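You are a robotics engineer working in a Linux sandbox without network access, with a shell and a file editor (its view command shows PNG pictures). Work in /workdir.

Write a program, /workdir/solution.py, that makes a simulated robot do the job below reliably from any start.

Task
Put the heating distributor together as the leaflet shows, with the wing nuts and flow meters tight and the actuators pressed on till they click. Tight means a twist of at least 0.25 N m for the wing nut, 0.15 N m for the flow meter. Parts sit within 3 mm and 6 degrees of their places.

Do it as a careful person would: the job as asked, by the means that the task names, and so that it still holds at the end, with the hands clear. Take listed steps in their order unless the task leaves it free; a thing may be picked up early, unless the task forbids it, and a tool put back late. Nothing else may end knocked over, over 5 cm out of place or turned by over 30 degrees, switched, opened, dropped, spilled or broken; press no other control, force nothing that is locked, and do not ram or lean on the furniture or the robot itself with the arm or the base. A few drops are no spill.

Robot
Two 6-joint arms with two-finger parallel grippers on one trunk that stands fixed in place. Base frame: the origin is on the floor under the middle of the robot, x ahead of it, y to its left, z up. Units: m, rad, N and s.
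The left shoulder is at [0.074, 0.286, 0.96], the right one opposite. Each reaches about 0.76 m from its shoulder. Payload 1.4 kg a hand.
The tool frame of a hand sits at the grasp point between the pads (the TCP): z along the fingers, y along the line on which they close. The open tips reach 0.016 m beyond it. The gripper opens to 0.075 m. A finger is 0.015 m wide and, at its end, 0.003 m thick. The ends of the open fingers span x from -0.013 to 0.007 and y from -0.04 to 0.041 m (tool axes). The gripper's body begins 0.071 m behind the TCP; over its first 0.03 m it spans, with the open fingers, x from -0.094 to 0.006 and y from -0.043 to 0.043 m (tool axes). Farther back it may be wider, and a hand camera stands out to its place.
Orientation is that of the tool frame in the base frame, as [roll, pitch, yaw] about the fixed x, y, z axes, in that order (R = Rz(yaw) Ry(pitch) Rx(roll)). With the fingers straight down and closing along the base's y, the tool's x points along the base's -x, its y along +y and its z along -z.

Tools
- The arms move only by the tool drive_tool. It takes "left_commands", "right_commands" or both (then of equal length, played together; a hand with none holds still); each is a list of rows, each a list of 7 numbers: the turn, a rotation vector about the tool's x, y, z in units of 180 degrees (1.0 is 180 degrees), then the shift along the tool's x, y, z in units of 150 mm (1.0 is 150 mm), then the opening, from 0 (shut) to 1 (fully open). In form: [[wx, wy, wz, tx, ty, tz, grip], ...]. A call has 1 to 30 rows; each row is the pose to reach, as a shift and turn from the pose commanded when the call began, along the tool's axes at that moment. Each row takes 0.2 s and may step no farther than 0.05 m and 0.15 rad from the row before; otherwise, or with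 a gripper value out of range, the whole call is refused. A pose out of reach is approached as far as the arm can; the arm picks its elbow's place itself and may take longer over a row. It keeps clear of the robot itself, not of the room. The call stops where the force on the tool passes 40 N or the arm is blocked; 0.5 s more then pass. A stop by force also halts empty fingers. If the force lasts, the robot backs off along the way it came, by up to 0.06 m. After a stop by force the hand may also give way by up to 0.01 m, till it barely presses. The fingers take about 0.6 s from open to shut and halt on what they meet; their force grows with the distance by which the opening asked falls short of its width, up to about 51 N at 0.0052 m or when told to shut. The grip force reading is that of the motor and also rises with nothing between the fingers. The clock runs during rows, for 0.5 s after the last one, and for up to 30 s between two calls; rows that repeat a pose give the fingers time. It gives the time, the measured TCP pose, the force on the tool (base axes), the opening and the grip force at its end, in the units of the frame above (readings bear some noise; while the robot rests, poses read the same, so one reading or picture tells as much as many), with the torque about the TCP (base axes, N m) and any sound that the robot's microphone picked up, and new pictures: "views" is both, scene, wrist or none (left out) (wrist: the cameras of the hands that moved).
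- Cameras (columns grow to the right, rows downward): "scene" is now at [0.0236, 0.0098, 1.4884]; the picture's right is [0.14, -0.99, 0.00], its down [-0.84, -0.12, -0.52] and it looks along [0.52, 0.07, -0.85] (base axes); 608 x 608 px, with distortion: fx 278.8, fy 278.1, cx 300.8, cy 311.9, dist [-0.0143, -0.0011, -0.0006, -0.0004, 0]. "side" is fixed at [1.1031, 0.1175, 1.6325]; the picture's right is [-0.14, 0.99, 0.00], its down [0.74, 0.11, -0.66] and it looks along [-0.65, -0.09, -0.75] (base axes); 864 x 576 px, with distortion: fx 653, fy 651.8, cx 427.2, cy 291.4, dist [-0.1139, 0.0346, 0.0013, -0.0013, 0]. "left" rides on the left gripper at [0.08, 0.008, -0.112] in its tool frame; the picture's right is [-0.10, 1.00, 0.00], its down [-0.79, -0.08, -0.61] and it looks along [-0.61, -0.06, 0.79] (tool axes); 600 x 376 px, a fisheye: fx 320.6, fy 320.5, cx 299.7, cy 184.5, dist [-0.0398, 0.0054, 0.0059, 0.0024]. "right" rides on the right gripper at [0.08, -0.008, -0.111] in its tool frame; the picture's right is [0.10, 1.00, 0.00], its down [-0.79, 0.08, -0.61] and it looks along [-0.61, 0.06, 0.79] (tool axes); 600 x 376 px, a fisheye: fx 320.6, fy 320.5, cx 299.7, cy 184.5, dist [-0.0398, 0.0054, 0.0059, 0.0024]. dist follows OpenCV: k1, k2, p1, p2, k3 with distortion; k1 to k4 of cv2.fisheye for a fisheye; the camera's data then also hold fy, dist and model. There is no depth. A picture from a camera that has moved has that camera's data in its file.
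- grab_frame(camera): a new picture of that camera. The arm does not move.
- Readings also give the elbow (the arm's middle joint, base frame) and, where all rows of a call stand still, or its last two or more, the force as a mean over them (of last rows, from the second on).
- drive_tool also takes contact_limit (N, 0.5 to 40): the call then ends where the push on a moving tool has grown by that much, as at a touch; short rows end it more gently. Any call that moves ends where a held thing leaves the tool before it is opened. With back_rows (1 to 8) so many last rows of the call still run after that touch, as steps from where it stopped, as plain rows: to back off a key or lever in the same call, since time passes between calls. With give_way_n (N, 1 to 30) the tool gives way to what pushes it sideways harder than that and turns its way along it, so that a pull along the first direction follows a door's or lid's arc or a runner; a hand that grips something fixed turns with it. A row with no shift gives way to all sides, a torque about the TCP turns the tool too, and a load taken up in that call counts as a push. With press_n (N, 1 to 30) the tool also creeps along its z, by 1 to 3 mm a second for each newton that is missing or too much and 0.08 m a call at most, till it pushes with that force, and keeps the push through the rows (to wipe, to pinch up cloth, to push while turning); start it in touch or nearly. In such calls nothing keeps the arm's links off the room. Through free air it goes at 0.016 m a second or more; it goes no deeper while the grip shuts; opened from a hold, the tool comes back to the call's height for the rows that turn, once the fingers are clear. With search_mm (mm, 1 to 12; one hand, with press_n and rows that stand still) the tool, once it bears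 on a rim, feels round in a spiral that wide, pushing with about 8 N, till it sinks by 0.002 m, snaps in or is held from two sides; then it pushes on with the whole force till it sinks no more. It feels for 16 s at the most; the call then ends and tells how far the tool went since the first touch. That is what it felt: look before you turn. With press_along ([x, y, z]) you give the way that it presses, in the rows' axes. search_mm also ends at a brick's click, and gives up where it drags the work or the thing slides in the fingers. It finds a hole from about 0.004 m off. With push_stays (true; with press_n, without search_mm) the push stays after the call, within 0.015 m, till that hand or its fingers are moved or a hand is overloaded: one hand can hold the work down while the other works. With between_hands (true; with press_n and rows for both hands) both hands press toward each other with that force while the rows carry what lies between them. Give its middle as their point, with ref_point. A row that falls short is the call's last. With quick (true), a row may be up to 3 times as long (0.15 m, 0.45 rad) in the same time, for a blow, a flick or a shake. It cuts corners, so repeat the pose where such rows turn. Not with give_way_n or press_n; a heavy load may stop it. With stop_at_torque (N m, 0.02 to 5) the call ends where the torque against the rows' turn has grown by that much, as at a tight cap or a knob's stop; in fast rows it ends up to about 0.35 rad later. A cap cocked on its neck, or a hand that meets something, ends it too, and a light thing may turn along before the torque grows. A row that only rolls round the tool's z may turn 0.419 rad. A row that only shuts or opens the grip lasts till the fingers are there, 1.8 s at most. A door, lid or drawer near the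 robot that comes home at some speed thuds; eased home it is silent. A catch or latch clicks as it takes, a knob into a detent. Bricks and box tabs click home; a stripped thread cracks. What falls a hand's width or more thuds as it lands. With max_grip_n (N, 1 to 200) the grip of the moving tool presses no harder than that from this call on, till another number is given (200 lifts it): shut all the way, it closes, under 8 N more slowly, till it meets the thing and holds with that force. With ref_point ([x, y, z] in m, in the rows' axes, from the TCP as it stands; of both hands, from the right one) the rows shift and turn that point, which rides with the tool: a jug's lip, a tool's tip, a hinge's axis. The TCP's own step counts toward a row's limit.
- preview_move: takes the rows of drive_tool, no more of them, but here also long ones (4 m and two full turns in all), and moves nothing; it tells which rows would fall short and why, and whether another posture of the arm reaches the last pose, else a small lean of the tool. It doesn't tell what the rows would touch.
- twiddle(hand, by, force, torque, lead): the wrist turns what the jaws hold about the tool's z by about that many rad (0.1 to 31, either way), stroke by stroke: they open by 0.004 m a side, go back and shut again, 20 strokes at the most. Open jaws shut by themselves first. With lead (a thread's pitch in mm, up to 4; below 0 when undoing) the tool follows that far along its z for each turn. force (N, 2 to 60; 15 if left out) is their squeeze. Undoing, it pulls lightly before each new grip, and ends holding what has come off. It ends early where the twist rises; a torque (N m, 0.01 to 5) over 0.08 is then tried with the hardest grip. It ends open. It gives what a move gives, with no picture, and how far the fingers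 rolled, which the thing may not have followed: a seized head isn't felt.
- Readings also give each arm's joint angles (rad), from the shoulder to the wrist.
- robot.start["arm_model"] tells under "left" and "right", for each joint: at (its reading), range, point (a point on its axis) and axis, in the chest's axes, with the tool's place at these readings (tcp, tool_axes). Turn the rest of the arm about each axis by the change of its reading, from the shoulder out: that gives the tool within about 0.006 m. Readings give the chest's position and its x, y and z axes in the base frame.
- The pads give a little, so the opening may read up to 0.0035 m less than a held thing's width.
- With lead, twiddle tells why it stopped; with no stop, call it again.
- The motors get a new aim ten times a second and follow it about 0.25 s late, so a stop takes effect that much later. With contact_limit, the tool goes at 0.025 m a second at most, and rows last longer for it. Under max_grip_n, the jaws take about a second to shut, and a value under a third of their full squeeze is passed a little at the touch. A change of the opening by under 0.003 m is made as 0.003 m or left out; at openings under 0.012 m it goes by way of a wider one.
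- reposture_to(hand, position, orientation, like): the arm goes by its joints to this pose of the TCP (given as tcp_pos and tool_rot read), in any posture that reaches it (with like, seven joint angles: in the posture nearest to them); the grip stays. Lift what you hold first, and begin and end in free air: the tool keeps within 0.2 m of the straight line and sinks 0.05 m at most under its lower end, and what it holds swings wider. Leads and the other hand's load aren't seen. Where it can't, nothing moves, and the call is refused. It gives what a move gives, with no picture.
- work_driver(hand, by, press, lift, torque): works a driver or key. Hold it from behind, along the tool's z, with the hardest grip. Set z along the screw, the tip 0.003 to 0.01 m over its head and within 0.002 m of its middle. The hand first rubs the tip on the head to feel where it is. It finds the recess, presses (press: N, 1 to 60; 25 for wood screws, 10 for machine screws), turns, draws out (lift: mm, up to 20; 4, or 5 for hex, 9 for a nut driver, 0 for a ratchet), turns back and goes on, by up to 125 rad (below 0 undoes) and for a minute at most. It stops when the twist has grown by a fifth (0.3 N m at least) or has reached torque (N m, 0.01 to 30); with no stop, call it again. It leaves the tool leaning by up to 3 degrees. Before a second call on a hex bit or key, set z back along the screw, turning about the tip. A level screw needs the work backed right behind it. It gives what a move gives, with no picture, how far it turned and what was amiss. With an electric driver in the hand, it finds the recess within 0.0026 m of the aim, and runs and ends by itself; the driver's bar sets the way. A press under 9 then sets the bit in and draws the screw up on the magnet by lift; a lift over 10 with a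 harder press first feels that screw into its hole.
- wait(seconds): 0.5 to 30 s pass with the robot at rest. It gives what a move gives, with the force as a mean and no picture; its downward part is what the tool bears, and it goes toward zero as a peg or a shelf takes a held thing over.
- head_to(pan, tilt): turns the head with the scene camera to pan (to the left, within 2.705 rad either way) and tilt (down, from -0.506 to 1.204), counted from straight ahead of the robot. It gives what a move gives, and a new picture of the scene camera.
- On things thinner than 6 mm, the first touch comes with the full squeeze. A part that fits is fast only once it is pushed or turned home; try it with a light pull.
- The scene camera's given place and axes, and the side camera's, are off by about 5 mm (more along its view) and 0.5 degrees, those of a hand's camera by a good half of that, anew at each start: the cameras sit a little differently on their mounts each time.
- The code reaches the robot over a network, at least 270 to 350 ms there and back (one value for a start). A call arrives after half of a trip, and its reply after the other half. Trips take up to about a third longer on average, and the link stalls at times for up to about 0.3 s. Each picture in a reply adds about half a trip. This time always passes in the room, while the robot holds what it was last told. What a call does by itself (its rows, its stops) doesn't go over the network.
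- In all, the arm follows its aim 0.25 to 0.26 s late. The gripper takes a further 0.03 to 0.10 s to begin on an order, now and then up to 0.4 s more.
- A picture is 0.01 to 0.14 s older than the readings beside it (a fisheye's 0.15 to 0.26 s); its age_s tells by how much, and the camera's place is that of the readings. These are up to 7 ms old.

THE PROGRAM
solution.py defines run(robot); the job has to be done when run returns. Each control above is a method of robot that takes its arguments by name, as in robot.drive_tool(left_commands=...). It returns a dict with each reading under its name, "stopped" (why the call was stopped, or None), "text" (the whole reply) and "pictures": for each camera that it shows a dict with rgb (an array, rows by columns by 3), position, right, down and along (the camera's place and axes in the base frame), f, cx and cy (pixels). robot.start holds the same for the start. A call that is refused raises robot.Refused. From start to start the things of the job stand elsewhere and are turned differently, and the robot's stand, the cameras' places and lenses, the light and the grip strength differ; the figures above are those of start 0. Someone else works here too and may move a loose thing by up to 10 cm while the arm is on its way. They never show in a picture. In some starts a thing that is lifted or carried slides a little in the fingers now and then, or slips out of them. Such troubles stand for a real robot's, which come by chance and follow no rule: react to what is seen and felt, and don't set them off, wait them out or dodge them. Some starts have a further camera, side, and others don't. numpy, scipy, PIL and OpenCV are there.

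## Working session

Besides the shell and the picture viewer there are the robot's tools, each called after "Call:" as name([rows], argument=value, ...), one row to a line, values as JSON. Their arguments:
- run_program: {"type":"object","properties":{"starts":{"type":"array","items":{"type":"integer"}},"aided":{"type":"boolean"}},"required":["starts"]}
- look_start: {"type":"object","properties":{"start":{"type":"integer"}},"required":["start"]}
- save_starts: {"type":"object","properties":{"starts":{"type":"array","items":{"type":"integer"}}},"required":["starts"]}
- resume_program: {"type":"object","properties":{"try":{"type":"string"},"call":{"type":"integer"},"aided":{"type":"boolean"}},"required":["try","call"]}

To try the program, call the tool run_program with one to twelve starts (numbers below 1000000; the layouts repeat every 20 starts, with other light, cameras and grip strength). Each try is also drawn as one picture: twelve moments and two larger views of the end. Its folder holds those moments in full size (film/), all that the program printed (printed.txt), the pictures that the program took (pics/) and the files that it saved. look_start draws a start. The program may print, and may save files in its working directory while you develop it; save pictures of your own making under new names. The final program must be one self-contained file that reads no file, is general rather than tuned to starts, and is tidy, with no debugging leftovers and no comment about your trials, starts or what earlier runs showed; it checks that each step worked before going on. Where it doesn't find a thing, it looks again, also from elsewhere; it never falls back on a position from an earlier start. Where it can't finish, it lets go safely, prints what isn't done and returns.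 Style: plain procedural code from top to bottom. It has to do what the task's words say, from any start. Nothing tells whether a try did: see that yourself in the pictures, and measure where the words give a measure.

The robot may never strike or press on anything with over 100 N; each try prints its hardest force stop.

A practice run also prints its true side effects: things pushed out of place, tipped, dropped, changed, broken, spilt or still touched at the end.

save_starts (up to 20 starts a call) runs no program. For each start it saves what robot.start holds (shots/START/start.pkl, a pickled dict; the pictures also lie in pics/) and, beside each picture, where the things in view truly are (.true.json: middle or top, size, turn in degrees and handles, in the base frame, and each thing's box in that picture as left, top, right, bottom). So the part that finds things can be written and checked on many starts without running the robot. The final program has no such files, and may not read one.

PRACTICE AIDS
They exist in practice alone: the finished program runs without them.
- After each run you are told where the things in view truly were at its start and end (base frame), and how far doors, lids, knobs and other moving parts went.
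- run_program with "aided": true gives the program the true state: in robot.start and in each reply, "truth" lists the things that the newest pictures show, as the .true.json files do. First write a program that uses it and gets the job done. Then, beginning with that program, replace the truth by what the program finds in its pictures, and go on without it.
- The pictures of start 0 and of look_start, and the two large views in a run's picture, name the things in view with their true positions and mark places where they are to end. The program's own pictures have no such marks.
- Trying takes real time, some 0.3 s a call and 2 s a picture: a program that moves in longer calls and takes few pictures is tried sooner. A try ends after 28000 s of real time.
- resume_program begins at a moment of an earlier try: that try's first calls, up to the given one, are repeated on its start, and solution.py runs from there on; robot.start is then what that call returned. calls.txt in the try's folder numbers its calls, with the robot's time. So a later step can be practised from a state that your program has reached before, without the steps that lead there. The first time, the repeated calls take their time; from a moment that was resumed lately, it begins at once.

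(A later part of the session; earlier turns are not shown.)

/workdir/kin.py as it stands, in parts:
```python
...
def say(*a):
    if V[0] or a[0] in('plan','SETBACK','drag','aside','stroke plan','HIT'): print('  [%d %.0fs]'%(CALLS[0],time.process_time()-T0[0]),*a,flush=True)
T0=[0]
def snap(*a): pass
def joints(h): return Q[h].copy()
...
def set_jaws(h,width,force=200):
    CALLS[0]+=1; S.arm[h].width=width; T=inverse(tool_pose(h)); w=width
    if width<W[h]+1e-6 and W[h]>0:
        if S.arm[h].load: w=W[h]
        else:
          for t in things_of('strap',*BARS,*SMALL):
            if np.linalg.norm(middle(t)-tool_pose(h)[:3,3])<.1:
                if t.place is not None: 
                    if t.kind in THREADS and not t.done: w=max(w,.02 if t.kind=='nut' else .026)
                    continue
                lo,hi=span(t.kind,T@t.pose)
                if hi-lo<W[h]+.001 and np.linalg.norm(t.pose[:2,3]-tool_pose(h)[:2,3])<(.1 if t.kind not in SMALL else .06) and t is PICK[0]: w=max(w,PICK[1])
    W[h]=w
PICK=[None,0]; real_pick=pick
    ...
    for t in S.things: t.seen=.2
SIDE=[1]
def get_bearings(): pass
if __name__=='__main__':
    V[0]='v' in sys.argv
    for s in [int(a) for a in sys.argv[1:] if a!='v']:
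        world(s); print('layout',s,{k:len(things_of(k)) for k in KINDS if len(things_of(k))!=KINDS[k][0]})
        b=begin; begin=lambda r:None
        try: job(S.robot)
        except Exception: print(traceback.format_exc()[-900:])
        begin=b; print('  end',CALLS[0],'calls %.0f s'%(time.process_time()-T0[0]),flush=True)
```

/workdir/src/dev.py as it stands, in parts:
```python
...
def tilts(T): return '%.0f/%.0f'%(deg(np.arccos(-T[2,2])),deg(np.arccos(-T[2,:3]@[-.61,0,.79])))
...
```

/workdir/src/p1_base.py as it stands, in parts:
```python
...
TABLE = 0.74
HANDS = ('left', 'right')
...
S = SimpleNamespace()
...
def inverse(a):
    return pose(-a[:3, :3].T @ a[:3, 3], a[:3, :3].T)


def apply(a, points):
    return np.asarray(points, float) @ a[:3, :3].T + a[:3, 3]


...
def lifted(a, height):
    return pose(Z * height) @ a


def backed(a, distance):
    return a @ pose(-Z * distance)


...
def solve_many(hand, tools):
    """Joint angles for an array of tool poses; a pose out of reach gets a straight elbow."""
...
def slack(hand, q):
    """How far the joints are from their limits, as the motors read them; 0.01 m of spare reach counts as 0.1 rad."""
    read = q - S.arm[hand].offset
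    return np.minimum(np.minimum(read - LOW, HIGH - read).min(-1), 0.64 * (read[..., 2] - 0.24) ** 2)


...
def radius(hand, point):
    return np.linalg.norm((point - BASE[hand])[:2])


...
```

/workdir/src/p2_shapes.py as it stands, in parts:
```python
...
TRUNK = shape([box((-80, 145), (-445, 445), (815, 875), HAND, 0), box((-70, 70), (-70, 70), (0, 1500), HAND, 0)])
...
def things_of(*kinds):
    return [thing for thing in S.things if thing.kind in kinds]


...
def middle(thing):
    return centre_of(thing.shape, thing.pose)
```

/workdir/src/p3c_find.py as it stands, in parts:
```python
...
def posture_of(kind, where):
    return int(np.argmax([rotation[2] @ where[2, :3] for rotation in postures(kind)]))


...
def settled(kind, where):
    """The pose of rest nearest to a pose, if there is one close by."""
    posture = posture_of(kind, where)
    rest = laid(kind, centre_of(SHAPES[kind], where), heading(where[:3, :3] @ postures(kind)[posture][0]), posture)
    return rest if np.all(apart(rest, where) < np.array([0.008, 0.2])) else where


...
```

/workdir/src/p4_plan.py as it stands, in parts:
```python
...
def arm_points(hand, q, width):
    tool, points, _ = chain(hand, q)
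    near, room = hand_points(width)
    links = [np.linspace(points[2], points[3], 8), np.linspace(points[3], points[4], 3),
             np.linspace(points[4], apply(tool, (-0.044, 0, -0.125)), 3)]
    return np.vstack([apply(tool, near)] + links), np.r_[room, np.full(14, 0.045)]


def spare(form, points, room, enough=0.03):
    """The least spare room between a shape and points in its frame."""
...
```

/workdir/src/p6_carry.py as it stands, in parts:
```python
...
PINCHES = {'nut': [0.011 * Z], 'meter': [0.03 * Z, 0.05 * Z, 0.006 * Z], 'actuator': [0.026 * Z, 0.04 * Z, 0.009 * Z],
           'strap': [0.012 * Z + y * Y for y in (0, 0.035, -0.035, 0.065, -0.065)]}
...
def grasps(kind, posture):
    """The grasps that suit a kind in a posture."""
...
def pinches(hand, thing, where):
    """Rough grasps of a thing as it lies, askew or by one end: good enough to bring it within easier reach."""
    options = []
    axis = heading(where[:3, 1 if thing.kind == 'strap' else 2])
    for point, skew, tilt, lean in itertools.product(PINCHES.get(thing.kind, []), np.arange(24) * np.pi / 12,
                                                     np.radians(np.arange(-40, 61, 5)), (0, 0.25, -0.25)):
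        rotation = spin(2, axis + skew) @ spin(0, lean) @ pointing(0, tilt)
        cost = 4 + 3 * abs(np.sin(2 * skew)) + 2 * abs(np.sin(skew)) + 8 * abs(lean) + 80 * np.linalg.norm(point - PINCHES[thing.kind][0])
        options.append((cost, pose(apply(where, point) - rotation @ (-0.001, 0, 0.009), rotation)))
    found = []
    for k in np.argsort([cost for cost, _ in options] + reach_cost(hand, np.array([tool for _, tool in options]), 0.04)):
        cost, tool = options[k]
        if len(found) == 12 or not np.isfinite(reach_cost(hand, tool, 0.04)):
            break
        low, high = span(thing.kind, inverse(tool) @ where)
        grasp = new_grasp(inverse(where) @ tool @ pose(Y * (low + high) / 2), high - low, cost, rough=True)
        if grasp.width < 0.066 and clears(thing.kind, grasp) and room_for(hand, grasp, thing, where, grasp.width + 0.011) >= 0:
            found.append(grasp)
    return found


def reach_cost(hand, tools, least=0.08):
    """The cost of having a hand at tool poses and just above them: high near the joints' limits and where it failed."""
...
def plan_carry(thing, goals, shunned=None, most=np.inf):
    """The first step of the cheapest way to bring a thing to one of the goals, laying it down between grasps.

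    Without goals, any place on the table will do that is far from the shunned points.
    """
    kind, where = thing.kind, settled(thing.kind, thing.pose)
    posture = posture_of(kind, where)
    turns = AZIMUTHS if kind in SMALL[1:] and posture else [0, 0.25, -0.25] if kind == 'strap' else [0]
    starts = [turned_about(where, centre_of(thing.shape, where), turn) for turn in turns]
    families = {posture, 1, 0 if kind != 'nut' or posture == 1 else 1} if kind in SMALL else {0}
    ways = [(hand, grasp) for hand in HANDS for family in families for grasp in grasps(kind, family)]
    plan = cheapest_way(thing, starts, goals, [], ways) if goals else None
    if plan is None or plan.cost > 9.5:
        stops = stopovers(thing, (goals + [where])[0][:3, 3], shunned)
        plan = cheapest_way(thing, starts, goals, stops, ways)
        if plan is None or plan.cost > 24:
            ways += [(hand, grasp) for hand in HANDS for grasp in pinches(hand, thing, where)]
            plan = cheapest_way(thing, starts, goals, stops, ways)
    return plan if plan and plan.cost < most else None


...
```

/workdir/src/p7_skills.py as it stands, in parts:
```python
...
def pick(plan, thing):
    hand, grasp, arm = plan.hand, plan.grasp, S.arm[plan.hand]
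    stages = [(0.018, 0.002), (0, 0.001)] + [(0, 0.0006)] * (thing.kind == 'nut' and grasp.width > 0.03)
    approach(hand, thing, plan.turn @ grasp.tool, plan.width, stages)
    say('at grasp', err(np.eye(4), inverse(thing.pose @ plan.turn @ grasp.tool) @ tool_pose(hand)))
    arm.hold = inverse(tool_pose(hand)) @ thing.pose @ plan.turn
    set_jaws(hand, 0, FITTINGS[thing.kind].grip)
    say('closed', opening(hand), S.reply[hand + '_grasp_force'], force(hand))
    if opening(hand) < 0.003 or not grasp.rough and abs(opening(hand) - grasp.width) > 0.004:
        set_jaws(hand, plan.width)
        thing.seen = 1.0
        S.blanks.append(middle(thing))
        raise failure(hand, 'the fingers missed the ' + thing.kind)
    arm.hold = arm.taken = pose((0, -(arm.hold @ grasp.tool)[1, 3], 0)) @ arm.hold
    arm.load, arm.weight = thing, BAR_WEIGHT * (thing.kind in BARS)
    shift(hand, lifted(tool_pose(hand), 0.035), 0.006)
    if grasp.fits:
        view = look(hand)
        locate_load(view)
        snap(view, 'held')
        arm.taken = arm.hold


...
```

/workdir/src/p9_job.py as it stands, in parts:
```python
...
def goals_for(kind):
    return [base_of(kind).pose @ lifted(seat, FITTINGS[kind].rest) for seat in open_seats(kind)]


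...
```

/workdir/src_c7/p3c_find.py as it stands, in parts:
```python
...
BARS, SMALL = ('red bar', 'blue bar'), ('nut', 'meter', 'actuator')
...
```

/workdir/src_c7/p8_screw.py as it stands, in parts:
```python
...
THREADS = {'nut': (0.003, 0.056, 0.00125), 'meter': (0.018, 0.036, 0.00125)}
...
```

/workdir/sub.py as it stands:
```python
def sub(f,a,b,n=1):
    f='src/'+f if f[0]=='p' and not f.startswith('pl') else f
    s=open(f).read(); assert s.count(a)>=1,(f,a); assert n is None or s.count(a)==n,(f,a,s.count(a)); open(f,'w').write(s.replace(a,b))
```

```bash
cd /workdir; python3 - <<'E'
from sub import sub
sub('p6_carry.py',"""        if plan is None or plan.cost > 24:
""","""        if (plan is None or plan.cost > 24) and kind in PINCHES:
""")
sub('p6_carry.py',"PINCHES.get(thing.kind, [])","PINCHES[thing.kind]")
sub('p7_skills.py',"""    stages = [(0.018, 0.002), (0, 0.001)] + [(0, 0.0006)] * (thing.kind == 'nut' and grasp.width > 0.03)
""","""    stages = [(0.018, 0.002), (0, 0.001)] + ([(0, 0.0006)] if thing.kind == 'nut' and grasp.width > 0.03 else [])
""")
s=open('kin.py').read()
a=s.index("          for t in things_of('strap'"); b=s.index("    W[h]=w")
s=s[:a]+"""            if PICK[0]: w=max(w,PICK[1])
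            for t in things_of(*THREADS):
                if t.place is not None and not t.done: w=max(w,.02 if t.kind=='nut' else .026)
"""+s[b:]
s=s.replace("print(traceback.format_exc()[-900:])","print('EXC',traceback.extract_tb(sys.exc_info()[2])[-2:],sys.exc_info()[1])")
open('kin.py','w').write(s)
E
cat > kin.sh <<'E'
#!/bin/bash
export OMP_NUM_THREADS=1; cd /workdir
timeout 560 python3 kin.py 0 2 4 6 8 10 12 14 16 18 > t1.txt 2>&1 &
timeout 560 python3 kin.py 1 3 5 7 9 11 13 15 17 19 > t2.txt 2>&1; wait
cat t1.txt t2.txt | grep -v -E -e 'plan [a-z ]* [123]  ' -e 'stroke plan' | cut -c1-${1:-150} | uniq -c -f2 | sed 's/^ *1 //'
E
chmod +x kin.sh; ./kin.sh 250
```

```text
layout 0 {}
     10   [0 4s] aside strap left False [0.4  0.26 0.74]
  [160 8s] SETBACK the red bar does not come to hand
     10   [160 8s] aside strap left False [0.4  0.26 0.74]
  [320 12s] SETBACK the red bar does not come to hand
     10   [320 12s] aside strap left False [0.4  0.26 0.74]
  [480 16s] SETBACK the red bar does not come to hand
     10   [480 17s] aside strap left False [0.4  0.26 0.74]
  [640 20s] SETBACK the red bar does not come to hand
     10   [640 21s] aside strap left False [0.4  0.26 0.74]
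  [800 25s] SETBACK the red bar does not come to hand
     10   [800 25s] aside strap left False [0.4  0.26 0.74]
  [960 29s] SETBACK the red bar does not come to hand
     10   [960 29s] aside strap left False [0.4  0.26 0.74]
  [1120 33s] SETBACK the red bar does not come to hand
     10   [1120 33s] aside strap left False [0.4  0.26 0.74]
  [1280 37s] SETBACK the red bar does not come to hand
     10   [1280 37s] aside strap left False [0.4  0.26 0.74]
  [1440 41s] SETBACK the red bar does not come to hand
     10   [1440 42s] aside strap left False [0.4  0.26 0.74]
  [1600 45s] SETBACK the red bar does not come to hand
     10   [1600 46s] aside strap left False [0.4  0.26 0.74]
  [1760 49s] SETBACK the red bar does not come to hand
     10   [1760 50s] aside strap left False [0.4  0.26 0.74]
  [1920 53s] SETBACK the red bar does not come to hand
Stopped: the red bar does not come to hand
Not done: 1 of 1 red bar parts
Not done: 1 of 1 blue bar parts
Not done: 2 of 2 strap parts
Not done: 2 of 2 nut parts
Not done: 3 of 3 meter parts
Not done: 3 of 3 actuator parts
  end 1921 calls 53 s
layout 2 {}
  [19 3s] drag blue bar left 0.0 [-15.5 -58.    0. ]
  [28 4s] drag blue bar left 0.0 [ -0. -60.   0.]
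      8   [37 4s] aside strap left False [0.37 0.26 0.74]
  [166 7s] SETBACK the blue bar does not come to hand
     10   [166 7s] aside strap left False [0.37 0.26 0.74]
  [326 11s] SETBACK the blue bar does not come to hand
     10   [326 11s] aside strap left False [0.37 0.26 0.74]
  [486 15s] SETBACK the blue bar does not come to hand
     10   [486 16s] aside strap left False [0.37 0.26 0.74]
  [646 19s] SETBACK the blue bar does not come to hand
     10   [646 20s] aside strap left False [0.37 0.26 0.74]
  [806 23s] SETBACK the blue bar does not come to hand
     10   [806 24s] aside strap left False [0.37 0.26 0.74]
  [966 27s] SETBACK the blue bar does not come to hand
     10   [966 28s] aside strap left False [0.37 0.26 0.74]
  [1126 31s] SETBACK the blue bar does not come to hand
     10   [1126 32s] aside strap left False [0.37 0.26 0.74]
  [1286 35s] SETBACK the blue bar does not come to hand
     10   [1286 36s] aside strap left False [0.37 0.26 0.74]
  [1446 39s] SETBACK the blue bar does not come to hand
     10   [1446 40s] aside strap left False [0.37 0.26 0.74]
  [1606 44s] SETBACK the blue bar does not come to hand
     10   [1606 44s] aside strap left False [0.37 0.26 0.74]
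  [1766 48s] SETBACK the blue bar does not come to hand
     10   [1766 48s] aside strap left False [0.37 0.26 0.74]
  [1926 52s] SETBACK the blue bar does not come to hand
Stopped: the blue bar does not come to hand
Not done: 1 of 1 blue bar parts
Not done: 2 of 2 strap parts
Not done: 2 of 2 nut parts
Not done: 3 of 3 meter parts
Not done: 3 of 3 actuator parts
  end 1927 calls 52 s
layout 4 {}
  [86 9s] aside nut right False [ 0.5853 -0.3092  0.7483]
      9   [103 11s] aside nut right False [ 0.3894 -0.26    0.7483]
  [247 24s] SETBACK the strap does not come to hand
     10   [247 25s] aside nut right False [ 0.3894 -0.26    0.7483]
  [407 39s] SETBACK the strap does not come to hand
     10   [407 41s] aside nut right False [ 0.3894 -0.26    0.7483]
  [567 55s] SETBACK the strap does not come to hand
     10   [567 57s] aside nut right False [ 0.3894 -0.26    0.7483]
  [727 72s] SETBACK the strap does not come to hand
     10   [727 73s] aside nut right False [ 0.3894 -0.26    0.7483]
  [887 88s] SETBACK the strap does not come to hand
     10   [887 89s] aside nut right False [ 0.3894 -0.26    0.7483]
  [1047 104s] SETBACK the strap does not come to hand
     10   [1047 105s] aside nut right False [ 0.3894 -0.26    0.7483]
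  [1207 119s] SETBACK the strap does not come to hand
     10   [1207 121s] aside nut right False [ 0.3894 -0.26    0.7483]
  [1367 135s] SETBACK the strap does not come to hand
     10   [1367 137s] aside nut right False [ 0.3894 -0.26    0.7483]
  [1527 151s] SETBACK the strap does not come to hand
     10   [1527 153s] aside nut right False [ 0.3894 -0.26    0.7483]
  [1687 167s] SETBACK the strap does not come to hand
     10   [1687 168s] aside nut right False [ 0.3894 -0.26    0.7483]
  [1847 182s] SETBACK the strap does not come to hand
     10   [1847 184s] aside nut right False [ 0.3894 -0.26    0.7483]
  [2007 198s] SETBACK the strap does not come to hand
Stopped: the strap does not come to hand
Not done: 1 of 2 strap parts
Not done: 2 of 2 nut parts
Not done: 3 of 3 meter parts
Not done: 3 of 3 actuator parts
  end 2008 calls 198 s
layout 6 {'holder': 0}
  [0 3s] drag red bar left 0.0 [ -0. -60.   0.]
  [9 3s] drag red bar left 0.0 [ 58.  -15.5   0. ]
  [18 4s] drag red bar left 0.0 [-60.   0.   0.]
  [27 4s] drag red bar left 0.0 [60.  0.  0.]
  [36 4s] drag red bar left 0.0 [-60.   0.   0.]
  [45 5s] drag red bar left 0.0 [60.  0.  0.]
  [54 5s] drag red bar left 0.0 [-60.   0.   0.]
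  [63 5s] drag red bar left 0.0 [60.  0.  0.]
  [72 6s] drag red bar left 0.0 [-60.   0.   0.]
  [81 6s] drag red bar left 0.0 [60.  0.  0.]
  [88 6s] SETBACK the red bar does not come to hand
  [91 6s] drag red bar left 0.0 [-60.   0.   0.]
  [100 7s] drag red bar left 0.0 [60.  0.  0.]
  [109 7s] drag red bar left 0.0 [-60.   0.   0.]
  [118 7s] drag red bar left 0.0 [60.  0.  0.]
  [127 8s] drag red bar left 0.0 [-60.   0.   0.]
  [136 8s] drag red bar left 0.0 [60.  0.  0.]
  [145 8s] drag red bar left 0.0 [-60.   0.   0.]
  [154 9s] drag red bar left 0.0 [60.  0.  0.]
  [163 9s] drag red bar left 0.0 [-60.   0.   0.]
  [172 9s] drag red bar left 0.0 [60.  0.  0.]
  [179 9s] SETBACK the red bar does not come to hand
  [182 10s] drag red bar left 0.0 [-60.   0.   0.]
  [191 10s] drag red bar left 0.0 [60.  0.  0.]
  [200 11s] drag red bar left 0.0 [-60.   0.   0.]
  [209 11s] drag red bar left 0.0 [60.  0.  0.]
  [218 11s] drag red bar left 0.0 [-60.   0.   0.]
  [227 12s] drag red bar left 0.0 [60.  0.  0.]
  [236 12s] drag red bar left 0.0 [-60.   0.   0.]
  [245 12s] drag red bar left 0.0 [60.  0.  0.]
  [254 13s] drag red bar left 0.0 [-60.   0.   0.]
  [263 13s] drag red bar left 0.0 [60.  0.  0.]
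  [270 13s] SETBACK the red bar does not come to hand
  [273 13s] drag red bar left 0.0 [-60.   0.   0.]
  [282 14s] drag red bar left 0.0 [60.  0.  0.]
  [291 14s] drag red bar left 0.0 [-60.   0.   0.]
  [300 14s] drag red bar left 0.0 [60.  0.  0.]
  [309 15s] drag red bar left 0.0 [-60.   0.   0.]
  [318 15s] drag red bar left 0.0 [60.  0.  0.]
  [327 15s] drag red bar left 0.0 [-60.   0.   0.]
  [336 16s] drag red bar left 0.0 [60.  0.  0.]
  [345 16s] drag red bar left 0.0 [-60.   0.   0.]
  [354 16s] drag red bar left 0.0 [60.  0.  0.]
  [361 16s] SETBACK the red bar does not come to hand
  [364 17s] drag red bar left 0.0 [-60.   0.   0.]
  [373 17s] drag red bar left 0.0 [60.  0.  0.]
  [382 17s] drag red bar left 0.0 [-60.   0.   0.]
  [391 18s] drag red bar left 0.0 [60.  0.  0.]
  [400 18s] drag red bar left 0.0 [-60.   0.   0.]
  [409 18s] drag red bar left 0.0 [60.  0.  0.]
  [418 19s] drag red bar left 0.0 [-60.   0.   0.]
  [427 19s] drag red bar left 0.0 [60.  0.  0.]
  [436 19s] drag red bar left 0.0 [-60.   0.   0.]
  [445 20s] drag red bar left 0.0 [60.  0.  0.]
  [452 20s] SETBACK the red bar does not come to hand
  [455 20s] drag red bar left 0.0 [-60.   0.   0.]
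  [464 20s] drag red bar left 0.0 [60.  0.  0.]
  [473 21s] drag red bar left 0.0 [-60.   0.   0.]
  [482 21s] drag red bar left 0.0 [60.  0.  0.]
  [491 22s] drag red bar left 0.0 [-60.   0.   0.]
  [500 22s] drag red bar left 0.0 [60.  0.  0.]
  [509 22s] drag red bar left 0.0 [-60.   0.   0.]
  [518 23s] drag red bar left 0.0 [60.  0.  0.]
  [527 23s] drag red bar left 0.0 [-60.   0.   0.]
  [536 23s] drag red bar left 0.0 [60.  0.  0.]
  [543 23s] SETBACK the red bar does not come to hand
  [546 24s] drag red bar left 0.0 [-60.   0.   0.]
  [555 24s] drag red bar left 0.0 [60.  0.  0.]
  [564 24s] drag red bar left 0.0 [-60.   0.   0.]
  [573 25s] drag red bar left 0.0 [60.  0.  0.]
  [582 25s] drag red bar left 0.0 [-60.   0.   0.]
  [591 25s] drag red bar left 0.0 [60.  0.  0.]
  [600 26s] drag red bar left 0.0 [-60.   0.   0.]
  [609 26s] drag red bar left 0.0 [60.  0.  0.]
  [618 26s] drag red bar left 0.0 [-60.   0.   0.]
  [627 27s] drag red bar left 0.0 [60.  0.  0.]
  [634 27s] SETBACK the red bar does not come to hand
  [637 27s] drag red bar left 0.0 [-60.   0.   0.]
  [646 27s] drag red bar left 0.0 [60.  0.  0.]
  [655 28s] drag red bar left 0.0 [-60.   0.   0.]
  [664 28s] drag red bar left 0.0 [60.  0.  0.]
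  [673 29s] drag red bar left 0.0 [-60.   0.   0.]
  [682 29s] drag red bar left 0.0 [60.  0.  0.]
  [691 29s] drag red bar left 0.0 [-60.   0.   0.]
  [700 30s] drag red bar left 0.0 [60.  0.  0.]
  [709 30s] drag red bar left 0.0 [-60.   0.   0.]
  [718 30s] drag red bar left 0.0 [60.  0.  0.]
  [725 30s] SETBACK the red bar does not come to hand
  [728 31s] drag red bar left 0.0 [-60.   0.   0.]
  [737 31s] drag red bar left 0.0 [60.  0.  0.]
  [746 31s] drag red bar left 0.0 [-60.   0.   0.]
  [755 32s] drag red bar left 0.0 [60.  0.  0.]
  [764 32s] drag red bar left 0.0 [-60.   0.   0.]
  [773 32s] drag red bar left 0.0 [60.  0.  0.]
  [782 33s] drag red bar left 0.0 [-60.   0.   0.]
  [791 33s] drag red bar left 0.0 [60.  0.  0.]
  [800 34s] drag red bar left 0.0 [-60.   0.   0.]
  [809 34s] drag red bar left 0.0 [60.  0.  0.]
  [816 34s] SETBACK the red bar does not come to hand
  [819 34s] drag red bar left 0.0 [-60.   0.   0.]
  [828 35s] drag red bar left 0.0 [60.  0.  0.]
  [837 35s] drag red bar left 0.0 [-60.   0.   0.]
  [846 35s] drag red bar left 0.0 [60.  0.  0.]
  [855 36s] drag red bar left 0.0 [-60.   0.   0.]
  [864 36s] drag red bar left 0.0 [60.  0.  0.]
  [873 36s] drag red bar left 0.0 [-60.   0.   0.]
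  [882 37s] drag red bar left 0.0 [60.  0.  0.]
  [891 37s] drag red bar left 0.0 [-60.   0.   0.]
  [900 38s] drag red bar left 0.0 [60.  0.  0.]
  [907 38s] SETBACK the red bar does not come to hand
  [910 38s] drag red bar left 0.0 [-60.   0.   0.]
  [919 38s] drag red bar left 0.0 [60.  0.  0.]
  [928 39s] drag red bar left 0.0 [-60.   0.   0.]
  [937 39s] drag red bar left 0.0 [60.  0.  0.]
  [946 39s] drag red bar left 0.0 [-60.   0.   0.]
  [955 40s] drag red bar left 0.0 [60.  0.  0.]
  [964 40s] drag red bar left 0.0 [-60.   0.   0.]
  [973 40s] drag red bar left 0.0 [60.  0.  0.]
  [982 41s] drag red bar left 0.0 [-60.   0.   0.]
  [991 41s] drag red bar left 0.0 [60.  0.  0.]
  [998 41s] SETBACK the red bar does not come to hand
  [1001 42s] drag red bar left 0.0 [-60.   0.   0.]
  [1010 42s] drag red bar left 0.0 [60.  0.  0.]
  [1019 42s] drag red bar left 0.0 [-60.   0.   0.]
  [1028 43s] drag red bar left 0.0 [60.  0.  0.]
  [1037 43s] drag red bar left 0.0 [-60.   0.   0.]
  [1046 43s] drag red bar left 0.0 [60.  0.  0.]
  [1055 44s] drag red bar left 0.0 [-60.   0.   0.]
  [1064 44s] drag red bar left 0.0 [60.  0.  0.]
  [1073 44s] drag red bar left 0.0 [-60.   0.   0.]
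  [1082 45s] drag red bar left 0.0 [60.  0.  0.]
  [1089 45s] SETBACK the red bar does not come to hand
Stopped: the red bar does not come to hand
Not done: 1 of 1 red bar parts
Not done: 1 of 1 blue bar parts
Not done: 2 of 2 strap parts
Not done: 2 of 2 nut parts
Not done: 3 of 3 meter parts
Not done: 3 of 3 actuator parts
  end 1091 calls 45 s
layout 8 {}
  [0 5s] aside strap left False [0.55 0.18 0.74]
      9   [16 5s] aside strap left False [0.61 0.18 0.74]
  [160 8s] SETBACK the red bar does not come to hand
     10   [160 8s] aside strap left False [0.61 0.18 0.74]
  [320 11s] SETBACK the red bar does not come to hand
     10   [320 12s] aside strap left False [0.61 0.18 0.74]
  [480 15s] SETBACK the red bar does not come to hand
     10   [480 15s] aside strap left False [0.61 0.18 0.74]
  [640 18s] SETBACK the red bar does not come to hand
     10   [640 18s] aside strap left False [0.61 0.18 0.74]
  [800 21s] SETBACK the red bar does not come to hand
     10   [800 22s] aside strap left False [0.61 0.18 0.74]
  [960 25s] SETBACK the red bar does not come to hand
     10   [960 25s] aside strap left False [0.61 0.18 0.74]
  [1120 28s] SETBACK the red bar does not come to hand
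     10   [1120 28s] aside strap left False [0.61 0.18 0.74]
  [1280 31s] SETBACK the red bar does not come to hand
     10   [1280 32s] aside strap left False [0.61 0.18 0.74]
  [1440 34s] SETBACK the red bar does not come to hand
     10   [1440 35s] aside strap left False [0.61 0.18 0.74]
  [1600 38s] SETBACK the red bar does not come to hand
     10   [1600 38s] aside strap left False [0.61 0.18 0.74]
  [1760 41s] SETBACK the red bar does not come to hand
     10   [1760 41s] aside strap left False [0.61 0.18 0.74]
  [1920 44s] SETBACK the red bar does not come to hand
Stopped: the red bar does not come to hand
Not done: 1 of 1 red bar parts
Not done: 1 of 1 blue bar parts
Not done: 2 of 2 strap parts
Not done: 2 of 2 nut parts
Not done: 3 of 3 meter parts
Not done: 3 of 3 actuator parts
  end 1921 calls 45 s
layout 10 {}
  [0 4s] aside actuator left True [ 0.5427 -0.0731  0.7601]
  [203 10s] drag nut right 54.0 [-52. -30.   0.]
  [213 11s] aside meter left False [ 0.356  -0.1123  0.7531]
  [233 12s] drag nut right 36.0 [-58.  -15.5   0. ]
  [242 14s] plan nut right 3 rough 0.02 20/58 -> 20/58 [0.3492 0.0653 0.7483] 21.8
  end 728 calls 25 s
layout 12 {}
  [70 8s] drag strap left 0.0 [-52. -30.   0.]
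  [79 9s] drag strap left 0.0 [60.  0.  0.]
  [88 10s] drag strap left 0.0 [-60.   0.   0.]
  [97 12s] drag strap left 0.0 [60.  0.  0.]
  [106 13s] drag strap left 0.0 [-60.   0.   0.]
  [115 14s] drag strap left 0.0 [60.  0.  0.]
  [124 15s] drag strap left 0.0 [-60.   0.   0.]
  [133 16s] drag strap left 0.0 [60.  0.  0.]
  [142 18s] drag strap left 0.0 [-60.   0.   0.]
  [151 19s] drag strap left 0.0 [60.  0.  0.]
  [158 19s] SETBACK the strap does not come to hand
  [161 20s] drag strap left 0.0 [-60.   0.   0.]
  [170 21s] drag strap left 0.0 [60.  0.  0.]
  [179 23s] drag strap left 0.0 [-60.   0.   0.]
  [188 24s] drag strap left 0.0 [60.  0.  0.]
  [197 25s] drag strap left 0.0 [-60.   0.   0.]
  [206 27s] drag strap left 0.0 [60.  0.  0.]
  [215 28s] drag strap left 0.0 [-60.   0.   0.]
  [224 29s] drag strap left 0.0 [60.  0.  0.]
  [233 30s] drag strap left 0.0 [-60.   0.   0.]
  [242 32s] drag strap left 0.0 [60.  0.  0.]
  [249 32s] SETBACK the strap does not come to hand
  [252 33s] drag strap left 0.0 [-60.   0.   0.]
  [261 34s] drag strap left 0.0 [60.  0.  0.]
  [270 36s] drag strap left 0.0 [-60.   0.   0.]
  [279 37s] drag strap left 0.0 [60.  0.  0.]
  [288 38s] drag strap left 0.0 [-60.   0.   0.]
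  [297 39s] drag strap left 0.0 [60.  0.  0.]
  [306 41s] drag strap left 0.0 [-60.   0.   0.]
  [315 42s] drag strap left 0.0 [60.  0.  0.]
  [324 43s] drag strap left 0.0 [-60.   0.   0.]
  [333 44s] drag strap left 0.0 [60.  0.  0.]
  [340 44s] SETBACK the strap does not come to hand
  [343 46s] drag strap left 0.0 [-60.   0.   0.]
  [352 47s] drag strap left 0.0 [60.  0.  0.]
  [361 48s] drag strap left 0.0 [-60.   0.   0.]
  [370 50s] drag strap left 0.0 [60.  0.  0.]
  [379 51s] drag strap left 0.0 [-60.   0.   0.]
  [388 52s] drag strap left 0.0 [60.  0.  0.]
  [397 53s] drag strap left 0.0 [-60.   0.   0.]
  [406 55s] drag strap left 0.0 [60.  0.  0.]
  [415 56s] drag strap left 0.0 [-60.   0.   0.]
  [424 57s] drag strap left 0.0 [60.  0.  0.]
  [431 57s] SETBACK the strap does not come to hand
  [434 59s] drag strap left 0.0 [-60.   0.   0.]
  [443 60s] drag strap left 0.0 [60.  0.  0.]
  [452 61s] drag strap left 0.0 [-60.   0.   0.]
  [461 63s] drag strap left 0.0 [60.  0.  0.]
  [470 64s] drag strap left 0.0 [-60.   0.   0.]
  [479 65s] drag strap left 0.0 [60.  0.  0.]
  [488 67s] drag strap left 0.0 [-60.   0.   0.]
  [497 68s] drag strap left 0.0 [60.  0.  0.]
  [506 69s] drag strap left 0.0 [-60.   0.   0.]
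  [515 71s] drag strap left 0.0 [60.  0.  0.]
  [522 71s] SETBACK the strap does not come to hand
  [525 72s] drag strap left 0.0 [-60.   0.   0.]
  [534 73s] drag strap left 0.0 [60.  0.  0.]
  [543 74s] drag strap left 0.0 [-60.   0.   0.]
  [552 76s] drag strap left 0.0 [60.  0.  0.]
  [561 77s] drag strap left 0.0 [-60.   0.   0.]
  [570 78s] drag strap left 0.0 [60.  0.  0.]
  [579 80s] drag strap left 0.0 [-60.   0.   0.]
  [588 81s] drag strap left 0.0 [60.  0.  0.]
  [597 82s] drag strap left 0.0 [-60.   0.   0.]
  [606 84s] drag strap left 0.0 [60.  0.  0.]
  [613 84s] SETBACK the strap does not come to hand
  [616 85s] drag strap left 0.0 [-60.   0.   0.]
  [625 86s] drag strap left 0.0 [60.  0.  0.]
  [634 88s] drag strap left 0.0 [-60.   0.   0.]
  [643 89s] drag strap left 0.0 [60.  0.  0.]
  [652 90s] drag strap left 0.0 [-60.   0.   0.]
  [661 91s] drag strap left 0.0 [60.  0.  0.]
  [670 93s] drag strap left 0.0 [-60.   0.   0.]
  [679 94s] drag strap left 0.0 [60.  0.  0.]
  [688 95s] drag strap left 0.0 [-60.   0.   0.]
  [697 97s] drag strap left 0.0 [60.  0.  0.]
  [704 97s] SETBACK the strap does not come to hand
  [707 98s] drag strap left 0.0 [-60.   0.   0.]
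  [716 99s] drag strap left 0.0 [60.  0.  0.]
  [725 101s] drag strap left 0.0 [-60.   0.   0.]
  [734 102s] drag strap left 0.0 [60.  0.  0.]
  [743 103s] drag strap left 0.0 [-60.   0.   0.]
  [752 105s] drag strap left 0.0 [60.  0.  0.]
  [761 106s] drag strap left 0.0 [-60.   0.   0.]
  [770 107s] drag strap left 0.0 [60.  0.  0.]
  [779 109s] drag strap left 0.0 [-60.   0.   0.]
  [788 110s] drag strap left 0.0 [60.  0.  0.]
  [795 110s] SETBACK the strap does not come to hand
  [798 111s] drag strap left 0.0 [-60.   0.   0.]
  [807 113s] drag strap left 0.0 [60.  0.  0.]
  [816 114s] drag strap left 0.0 [-60.   0.   0.]
  [825 115s] drag strap left 0.0 [60.  0.  0.]
  [834 117s] drag strap left 0.0 [-60.   0.   0.]
  [843 118s] drag strap left 0.0 [60.  0.  0.]
  [852 119s] drag strap left 0.0 [-60.   0.   0.]
  [861 120s] drag strap left 0.0 [60.  0.  0.]
  [870 122s] drag strap left 0.0 [-60.   0.   0.]
  [879 123s] drag strap left 0.0 [60.  0.  0.]
  [886 123s] SETBACK the strap does not come to hand
  [889 124s] drag strap left 0.0 [-60.   0.   0.]
  [898 126s] drag strap left 0.0 [60.  0.  0.]
  [907 127s] drag strap left 0.0 [-60.   0.   0.]
  [916 128s] drag strap left 0.0 [60.  0.  0.]
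  [925 129s] drag strap left 0.0 [-60.   0.   0.]
  [934 131s] drag strap left 0.0 [60.  0.  0.]
  [943 132s] drag strap left 0.0 [-60.   0.   0.]
  [952 133s] drag strap left 0.0 [60.  0.  0.]
  [961 134s] drag strap left 0.0 [-60.   0.   0.]
  [970 136s] drag strap left 0.0 [60.  0.  0.]
  [977 136s] SETBACK the strap does not come to hand
  [980 137s] drag strap left 0.0 [-60.   0.   0.]
  [989 138s] drag strap left 0.0 [60.  0.  0.]
layout 1 {'holder': 0}
  [674 28s] drag actuator right 36.0 [-25.4  43.9   0. ]
  [684 33s] drag actuator right 30.0 [-23.3 -40.4   0. ]
  [693 39s] drag actuator right 24.0 [-25.4  43.9   0. ]
  [702 44s] drag actuator right 18.0 [ -0.  -59.9   0. ]
  [711 49s] drag actuator right 18.0 [ 0.  59.9  0. ]
  [720 55s] drag actuator right 18.0 [ -0.  -59.9   0. ]
  [729 60s] drag actuator right 18.0 [ 0.  59.9  0. ]
  [738 65s] drag actuator right 18.0 [ -0.  -59.9   0. ]
  [747 71s] drag actuator right 18.0 [ 0.  59.9  0. ]
  [756 76s] drag actuator right 18.0 [ -0.  -59.9   0. ]
  [763 76s] SETBACK the actuator does not come to hand
  [767 81s] drag actuator right 18.0 [ 0.  59.9  0. ]
  [776 86s] drag actuator right 18.0 [ -0.  -59.9   0. ]
  [785 92s] drag actuator right 18.0 [ 0.  59.9  0. ]
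  [794 97s] drag actuator right 18.0 [ -0.  -59.9   0. ]
  [803 102s] drag actuator right 18.0 [ 0.  59.9  0. ]
  [812 107s] drag actuator right 18.0 [ -0.  -59.9   0. ]
  [821 113s] drag actuator right 18.0 [ 0.  59.9  0. ]
  [830 118s] drag actuator right 18.0 [ -0.  -59.9   0. ]
  [839 123s] drag actuator right 18.0 [ 0.  59.9  0. ]
  [848 128s] drag actuator right 18.0 [ -0.  -59.9   0. ]
  [855 128s] SETBACK the actuator does not come to hand
  [858 134s] drag actuator right 18.0 [ 0.  59.9  0. ]
  [867 139s] drag actuator right 18.0 [ -0.  -59.9   0. ]
  [876 144s] drag actuator right 18.0 [ 0.  59.9  0. ]
  [885 150s] drag actuator right 18.0 [ -0.  -59.9   0. ]
  [894 155s] drag actuator right 18.0 [ 0.  59.9  0. ]
  [903 161s] drag actuator right 18.0 [ -0.  -59.9   0. ]
  [912 166s] drag actuator right 18.0 [ 0.  59.9  0. ]
  [921 172s] drag actuator right 18.0 [ -0.  -59.9   0. ]
  [930 177s] drag actuator right 18.0 [ 0.  59.9  0. ]
  [939 182s] drag actuator right 18.0 [ -0.  -59.9   0. ]
  [946 183s] SETBACK the actuator does not come to hand
  [949 188s] drag actuator right 18.0 [ 0.  59.9  0. ]
  [958 194s] drag actuator right 18.0 [ -0.  -59.9   0. ]
  [967 199s] drag actuator right 18.0 [ 0.  59.9  0. ]
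  [976 204s] drag actuator right 18.0 [ -0.  -59.9   0. ]
  [985 210s] drag actuator right 18.0 [ 0.  59.9  0. ]
  [994 215s] drag actuator right 18.0 [ -0.  -59.9   0. ]
  [1003 220s] drag actuator right 18.0 [ 0.  59.9  0. ]
  [1012 225s] drag actuator right 18.0 [ -0.  -59.9   0. ]
  [1021 231s] drag actuator right 18.0 [ 0.  59.9  0. ]
  [1030 236s] drag actuator right 18.0 [ -0.  -59.9   0. ]
  [1037 236s] SETBACK the actuator does not come to hand
  [1040 241s] drag actuator right 18.0 [ 0.  59.9  0. ]
  [1049 246s] drag actuator right 18.0 [ -0.  -59.9   0. ]
  [1058 252s] drag actuator right 18.0 [ 0.  59.9  0. ]
  [1067 257s] drag actuator right 18.0 [ -0.  -59.9   0. ]
  [1076 262s] drag actuator right 18.0 [ 0.  59.9  0. ]
  [1085 268s] drag actuator right 18.0 [ -0.  -59.9   0. ]
  [1094 273s] drag actuator right 18.0 [ 0.  59.9  0. ]
  [1103 278s] drag actuator right 18.0 [ -0.  -59.9   0. ]
  [1112 284s] drag actuator right 18.0 [ 0.  59.9  0. ]
  [1121 289s] drag actuator right 18.0 [ -0.  -59.9   0. ]
  [1128 289s] SETBACK the actuator does not come to hand
  [1131 294s] drag actuator right 18.0 [ 0.  59.9  0. ]
  [1140 300s] drag actuator right 18.0 [ -0.  -59.9   0. ]
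  [1149 305s] drag actuator right 18.0 [ 0.  59.9  0. ]
  [1158 310s] drag actuator right 18.0 [ -0.  -59.9   0. ]
  [1167 315s] drag actuator right 18.0 [ 0.  59.9  0. ]
  [1176 320s] drag actuator right 18.0 [ -0.  -59.9   0. ]
  [1185 325s] drag actuator right 18.0 [ 0.  59.9  0. ]
  [1194 331s] drag actuator right 18.0 [ -0.  -59.9   0. ]
  [1203 336s] drag actuator right 18.0 [ 0.  59.9  0. ]
  [1212 341s] drag actuator right 18.0 [ -0.  -59.9   0. ]
  [1219 341s] SETBACK the actuator does not come to hand
  [1222 347s] drag actuator right 18.0 [ 0.  59.9  0. ]
  [1231 352s] drag actuator right 18.0 [ -0.  -59.9   0. ]
  [1240 357s] drag actuator right 18.0 [ 0.  59.9  0. ]
  [1249 362s] drag actuator right 18.0 [ -0.  -59.9   0. ]
  [1258 368s] drag actuator right 18.0 [ 0.  59.9  0. ]
  [1267 373s] drag actuator right 18.0 [ -0.  -59.9   0. ]
  [1276 378s] drag actuator right 18.0 [ 0.  59.9  0. ]
  [1285 383s] drag actuator right 18.0 [ -0.  -59.9   0. ]
  [1294 388s] drag actuator right 18.0 [ 0.  59.9  0. ]
  [1303 393s] drag actuator right 18.0 [ -0.  -59.9   0. ]
  [1310 393s] SETBACK the actuator does not come to hand
  [1313 398s] drag actuator right 18.0 [ 0.  59.9  0. ]
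  [1322 403s] drag actuator right 18.0 [ -0.  -59.9   0. ]
  [1331 408s] drag actuator right 18.0 [ 0.  59.9  0. ]
  [1340 413s] drag actuator right 18.0 [ -0.  -59.9   0. ]
  [1349 417s] drag actuator right 18.0 [ 0.  59.9  0. ]
  [1358 422s] drag actuator right 18.0 [ -0.  -59.9   0. ]
  [1367 427s] drag actuator right 18.0 [ 0.  59.9  0. ]
  [1376 432s] drag actuator right 18.0 [ -0.  -59.9   0. ]
  [1385 436s] drag actuator right 18.0 [ 0.  59.9  0. ]
  [1394 441s] drag actuator right 18.0 [ -0.  -59.9   0. ]
  [1401 441s] SETBACK the actuator does not come to hand
  [1404 446s] drag actuator right 18.0 [ 0.  59.9  0. ]
  [1413 450s] drag actuator right 18.0 [ -0.  -59.9   0. ]
  [1422 455s] drag actuator right 18.0 [ 0.  59.9  0. ]
  [1431 460s] drag actuator right 18.0 [ -0.  -59.9   0. ]
  [1440 465s] drag actuator right 18.0 [ 0.  59.9  0. ]
  [1449 470s] drag actuator right 18.0 [ -0.  -59.9   0. ]
  [1458 475s] drag actuator right 18.0 [ 0.  59.9  0. ]
  [1467 480s] drag actuator right 18.0 [ -0.  -59.9   0. ]
  [1476 485s] drag actuator right 18.0 [ 0.  59.9  0. ]
  [1485 490s] drag actuator right 18.0 [ -0.  -59.9   0. ]
  [1492 490s] SETBACK the actuator does not come to hand
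  [1495 495s] drag actuator right 18.0 [ 0.  59.9  0. ]
  [1504 500s] drag actuator right 18.0 [ -0.  -59.9   0. ]
  [1513 505s] drag actuator right 18.0 [ 0.  59.9  0. ]
  [1522 509s] drag actuator right 18.0 [ -0.  -59.9   0. ]
  [1531 514s] drag actuator right 18.0 [ 0.  59.9  0. ]
  [1540 519s] drag actuator right 18.0 [ -0.  -59.9   0. ]
  [1549 524s] drag actuator right 18.0 [ 0.  59.9  0. ]
  [1558 529s] drag actuator right 18.0 [ -0.  -59.9   0. ]
  [1567 534s] drag actuator right 18.0 [ 0.  59.9  0. ]
  [1576 539s] drag actuator right 18.0 [ -0.  -59.9   0. ]
  [1583 539s] SETBACK the actuator does not come to hand
  [1586 544s] drag actuator right 18.0 [ 0.  59.9  0. ]
  [1595 549s] drag actuator right 18.0 [ -0.  -59.9   0. ]
  [1604 553s] drag actuator right 18.0 [ 0.  59.9  0. ]
```

```bash
cd /workdir; python3 - <<'E'
from sub import sub
sub('kin.py',"SIDE=[1]\n","""SIDE=[1]
class Quit(Exception): pass
def blockers(h,g,th,P,w):
    tool=P@g.tool; out={}
    for stage in (tool,backed(tool,.02),backed(tool,.04),lifted(tool,.018),lifted(tool,.035)):
        q=solve_many(h,stage); pts,room=arm_points(h,q,min(.075,w))
        d={'joint':slack(h,q)-.03,'table':(pts[:,2]-room).min()-TABLE+.002,'trunk':spare(TRUNK,pts,room+.012)}
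        for t in S.things:
            if t is not th: d[t.kind]=min(d.get(t.kind,1),spare(t.shape,apply(inverse(t.pose),pts),room))
        for k,v in d.items(): out[k]=min(out.get(k,1),v)
    k=min(out,key=out.get); return out[k],k
def why(th,goals):
    where=settled(th.kind,th.pose); po=posture_of(th.kind,where)
    for name,P,fam in(('start',[where],[po if th.kind in SMALL else 0]),('goal',goals,[0,1] if th.kind in SMALL else [0])):
        R=[(*blockers(h,g,th,p,g.width+(.011 if name=='start' else .008)),h,tilts(p@g.tool),g.width) for h in HANDS for f in fam for g in grasps(th.kind,f) for p in P[::3] if (g.fits or name=='start') and np.isfinite(reach_cost(h,p@g.tool))]
        R.sort(reverse=True); c=middle(th) if name=='start' else P[0][:3,3]
        print('   WHY',th.kind,name,c[:2].round(2),'r%.2f'%min(radius(h,c) for h in HANDS),len(R),sum(r[0]>=0 for r in R),[('%.1f'%(1000*r[0]),*r[1:]) for r in R[:2]])
real_free_up=free_up; FU=[0]
def free_up(t):
    FU[0]+=1
    if FU[0]>2 or FU[0]==1: why(t,goals_for(t.kind))
    if FU[0]>2: raise Quit()
    real_free_up(t)
real_fit_one=fit_one
def fit_one(k): FU[0]=0; real_fit_one(k)
""")
sub('kin.py',"        except Exception:","        except Quit: print('  QUIT')\n        except Exception:")
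sub('kin.py',"T0[0]),*a,flush=True)\n","T0[0]),*a,flush=True)\n    if a[0]=='SETBACK': raise Quit()\n")
sub('kin.sh',"| sed 's/^ *1 //'","| sed 's/^ *1 //' | head -${2:-70}")
sub('kin.sh',"| uniq -c -f2 ","")
E
./kin.sh 200 90
```

```text
layout 0 {}
   WHY red bar start [0.47 0.35] r0.41 43 40 [('30.0', 'trunk', 'left', '5/43', 0.027), ('30.0', 'trunk', 'left', '5/43', 0.027)]
   WHY red bar goal [0.6  0.06] r0.59 0 0 []
  [0 4s] aside strap left False [0.4  0.26 0.74]
  [16 4s] aside strap left False [0.4  0.26 0.74]
   WHY red bar start [0.47 0.35] r0.41 43 40 [('30.0', 'trunk', 'left', '5/43', 0.027), ('30.0', 'trunk', 'left', '5/43', 0.027)]
   WHY red bar goal [0.6  0.06] r0.59 0 0 []
  QUIT
  end 32 calls 5 s
layout 2 {}
   WHY blue bar start [0.52 0.51] r0.50 15 13 [('30.0', 'trunk', 'left', '35/73', 0.034), ('30.0', 'trunk', 'left', '35/73', 0.027)]
   WHY blue bar goal [0.6  0.21] r0.55 0 0 []
  [19 3s] drag blue bar left 0.0 [-15.5 -58.    0. ]
  [28 3s] drag blue bar left 0.0 [ -0. -60.   0.]
   WHY blue bar start [0.5  0.39] r0.45 38 27 [('30.0', 'trunk', 'left', '5/43', 0.027), ('30.0', 'trunk', 'left', '5/33', 0.027)]
   WHY blue bar goal [0.6  0.21] r0.55 0 0 []
  QUIT
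  end 37 calls 4 s
layout 4 {}
   WHY strap start [ 0.42 -0.09] r0.41 85 45 [('5.0', 'table', 'right', '5/33', 0.022), ('5.0', 'table', 'right', '5/33', 0.022)]
   WHY strap goal [0.67 0.16] r0.62 0 0 []
  [86 9s] aside nut right False [ 0.5853 -0.3092  0.7483]
  [103 11s] aside nut right False [ 0.3894 -0.26    0.7483]
   WHY strap start [ 0.42 -0.09] r0.41 85 46 [('5.0', 'table', 'right', '5/33', 0.022), ('5.0', 'table', 'right', '5/33', 0.022)]
   WHY strap goal [0.67 0.16] r0.62 0 0 []
  QUIT
  end 119 calls 12 s
layout 6 {'holder': 0}
   WHY red bar start [0.43 0.49] r0.42 35 32 [('30.0', 'trunk', 'left', '5/43', 0.027), ('30.0', 'trunk', 'left', '5/33', 0.027)]
   WHY red bar goal [0.59 0.23] r0.54 0 0 []
  [0 3s] drag red bar left 0.0 [ -0. -60.   0.]
  [9 3s] drag red bar left 0.0 [ 58.  -15.5   0. ]
   WHY red bar start [0.49 0.42] r0.44 41 33 [('30.0', 'trunk', 'left', '5/43', 0.027), ('30.0', 'trunk', 'left', '5/43', 0.027)]
   WHY red bar goal [0.59 0.23] r0.54 0 0 []
  QUIT
  end 18 calls 4 s
layout 8 {}
   WHY red bar start [0.57 0.28] r0.51 20 14 [('30.0', 'trunk', 'left', '50/88', 0.027), ('30.0', 'trunk', 'left', '45/83', 0.027)]
   WHY red bar goal [ 0.63 -0.01] r0.63 0 0 []
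  [0 5s] aside strap left False [0.55 0.18 0.74]
  [16 5s] aside strap left False [0.61 0.18 0.74]
   WHY red bar start [0.57 0.28] r0.51 20 14 [('30.0', 'trunk', 'left', '50/88', 0.027), ('30.0', 'trunk', 'left', '45/83', 0.027)]
   WHY red bar goal [ 0.63 -0.01] r0.63 0 0 []
  QUIT
  end 32 calls 5 s
layout 10 {}
  [0 4s] aside actuator left True [ 0.5427 -0.0731  0.7601]
   WHY nut start [ 0.71 -0.1 ] r0.68 0 0 []
   WHY nut goal [0.49 0.14] r0.46 180 168 [('6.9', 'stand', 'left', '5/43', 0.016), ('6.9', 'stand', 'left', '5/43', 0.016)]
  [203 11s] drag nut right 54.0 [-52. -30.   0.]
  [213 13s] aside meter left False [ 0.356  -0.1123  0.7531]
   WHY nut start [ 0.66 -0.13] r0.62 0 0 []
   WHY nut goal [0.49 0.14] r0.46 180 168 [('6.9', 'stand', 'left', '5/43', 0.016), ('6.9', 'stand', 'left', '5/43', 0.016)]
  QUIT
  end 233 calls 15 s
layout 12 {}
   WHY strap start [0.5  0.39] r0.45 41 31 [('5.0', 'table', 'left', '5/33', 0.022), ('5.0', 'table', 'left', '5/33', 0.022)]
   WHY strap goal [0.6  0.14] r0.56 0 0 []
  [70 9s] drag strap left 0.0 [-52. -30.   0.]
  [79 10s] drag strap left 0.0 [60.  0.  0.]
   WHY strap start [0.51 0.36] r0.46 40 35 [('5.0', 'table', 'left', '5/33', 0.022), ('5.0', 'table', 'left', '5/33', 0.022)]
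   WHY strap goal [0.6  0.14] r0.56 0 0 []
  QUIT
  end 88 calls 11 s
layout 14 {'holder': 0}
  end 762 calls 20 s
layout 16 {}
   WHY red bar start [0.53 0.4 ] r0.48 31 31 [('30.0', 'trunk', 'left', '60/98', 0.027), ('30.0', 'trunk', 'left', '55/93', 0.027)]
   WHY red bar goal [0.59 0.14] r0.55 0 0 []
  [0 2s] drag red bar left 0.0 [ -0. -60.   0.]
  [9 2s] aside strap left False [0.43 0.18 0.74]
   WHY red bar start [0.53 0.34] r0.47 35 35 [('30.0', 'trunk', 'left', '5/43', 0.027), ('30.0', 'trunk', 'left', '5/43', 0.027)]
   WHY red bar goal [0.59 0.14] r0.55 0 0 []
  QUIT
  end 25 calls 2 s
layout 18 {'holder': 0}
   WHY red bar start [0.58 0.6 ] r0.60 2 0 [('-7.8', 'stand', 'left', '55/93', 0.027), ('-8.1', 'stand', 'left', '60/98', 0.027)]
   WHY red bar goal [0.66 0.33] r0.60 0 0 []
  [0 1s] drag red bar left 12.0 [-15.5 -58.    0. ]
  [9 2s] aside strap left False [0.46 0.38 0.74]
   WHY red bar start [0.57 0.54] r0.56 8 8 [('30.0', 'trunk', 'left', '45/83', 0.027), ('30.0', 'trunk', 'left', '40/78', 0.027)]
   WHY red bar goal [0.66 0.33] r0.60 0 0 []
  QUIT
  end 26 calls 2 s
layout 1 {'holder': 0}
   WHY actuator start [ 0.68 -0.33] r0.62 0 0 []
   WHY actuator goal [ 0.57 -0.04] r0.57 137 18 [('6.0', 'actuator', 'right', '45/83', 0.04), ('6.0', 'actuator', 'right', '40/78', 0.04)]
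  [674 26s] drag actuator right 36.0 [-25.4  43.9   0. ]
  [684 31s] drag actuator right 30.0 [-23.3 -40.4   0. ]
   WHY actuator start [ 0.63 -0.33] r0.57 0 0 []
```

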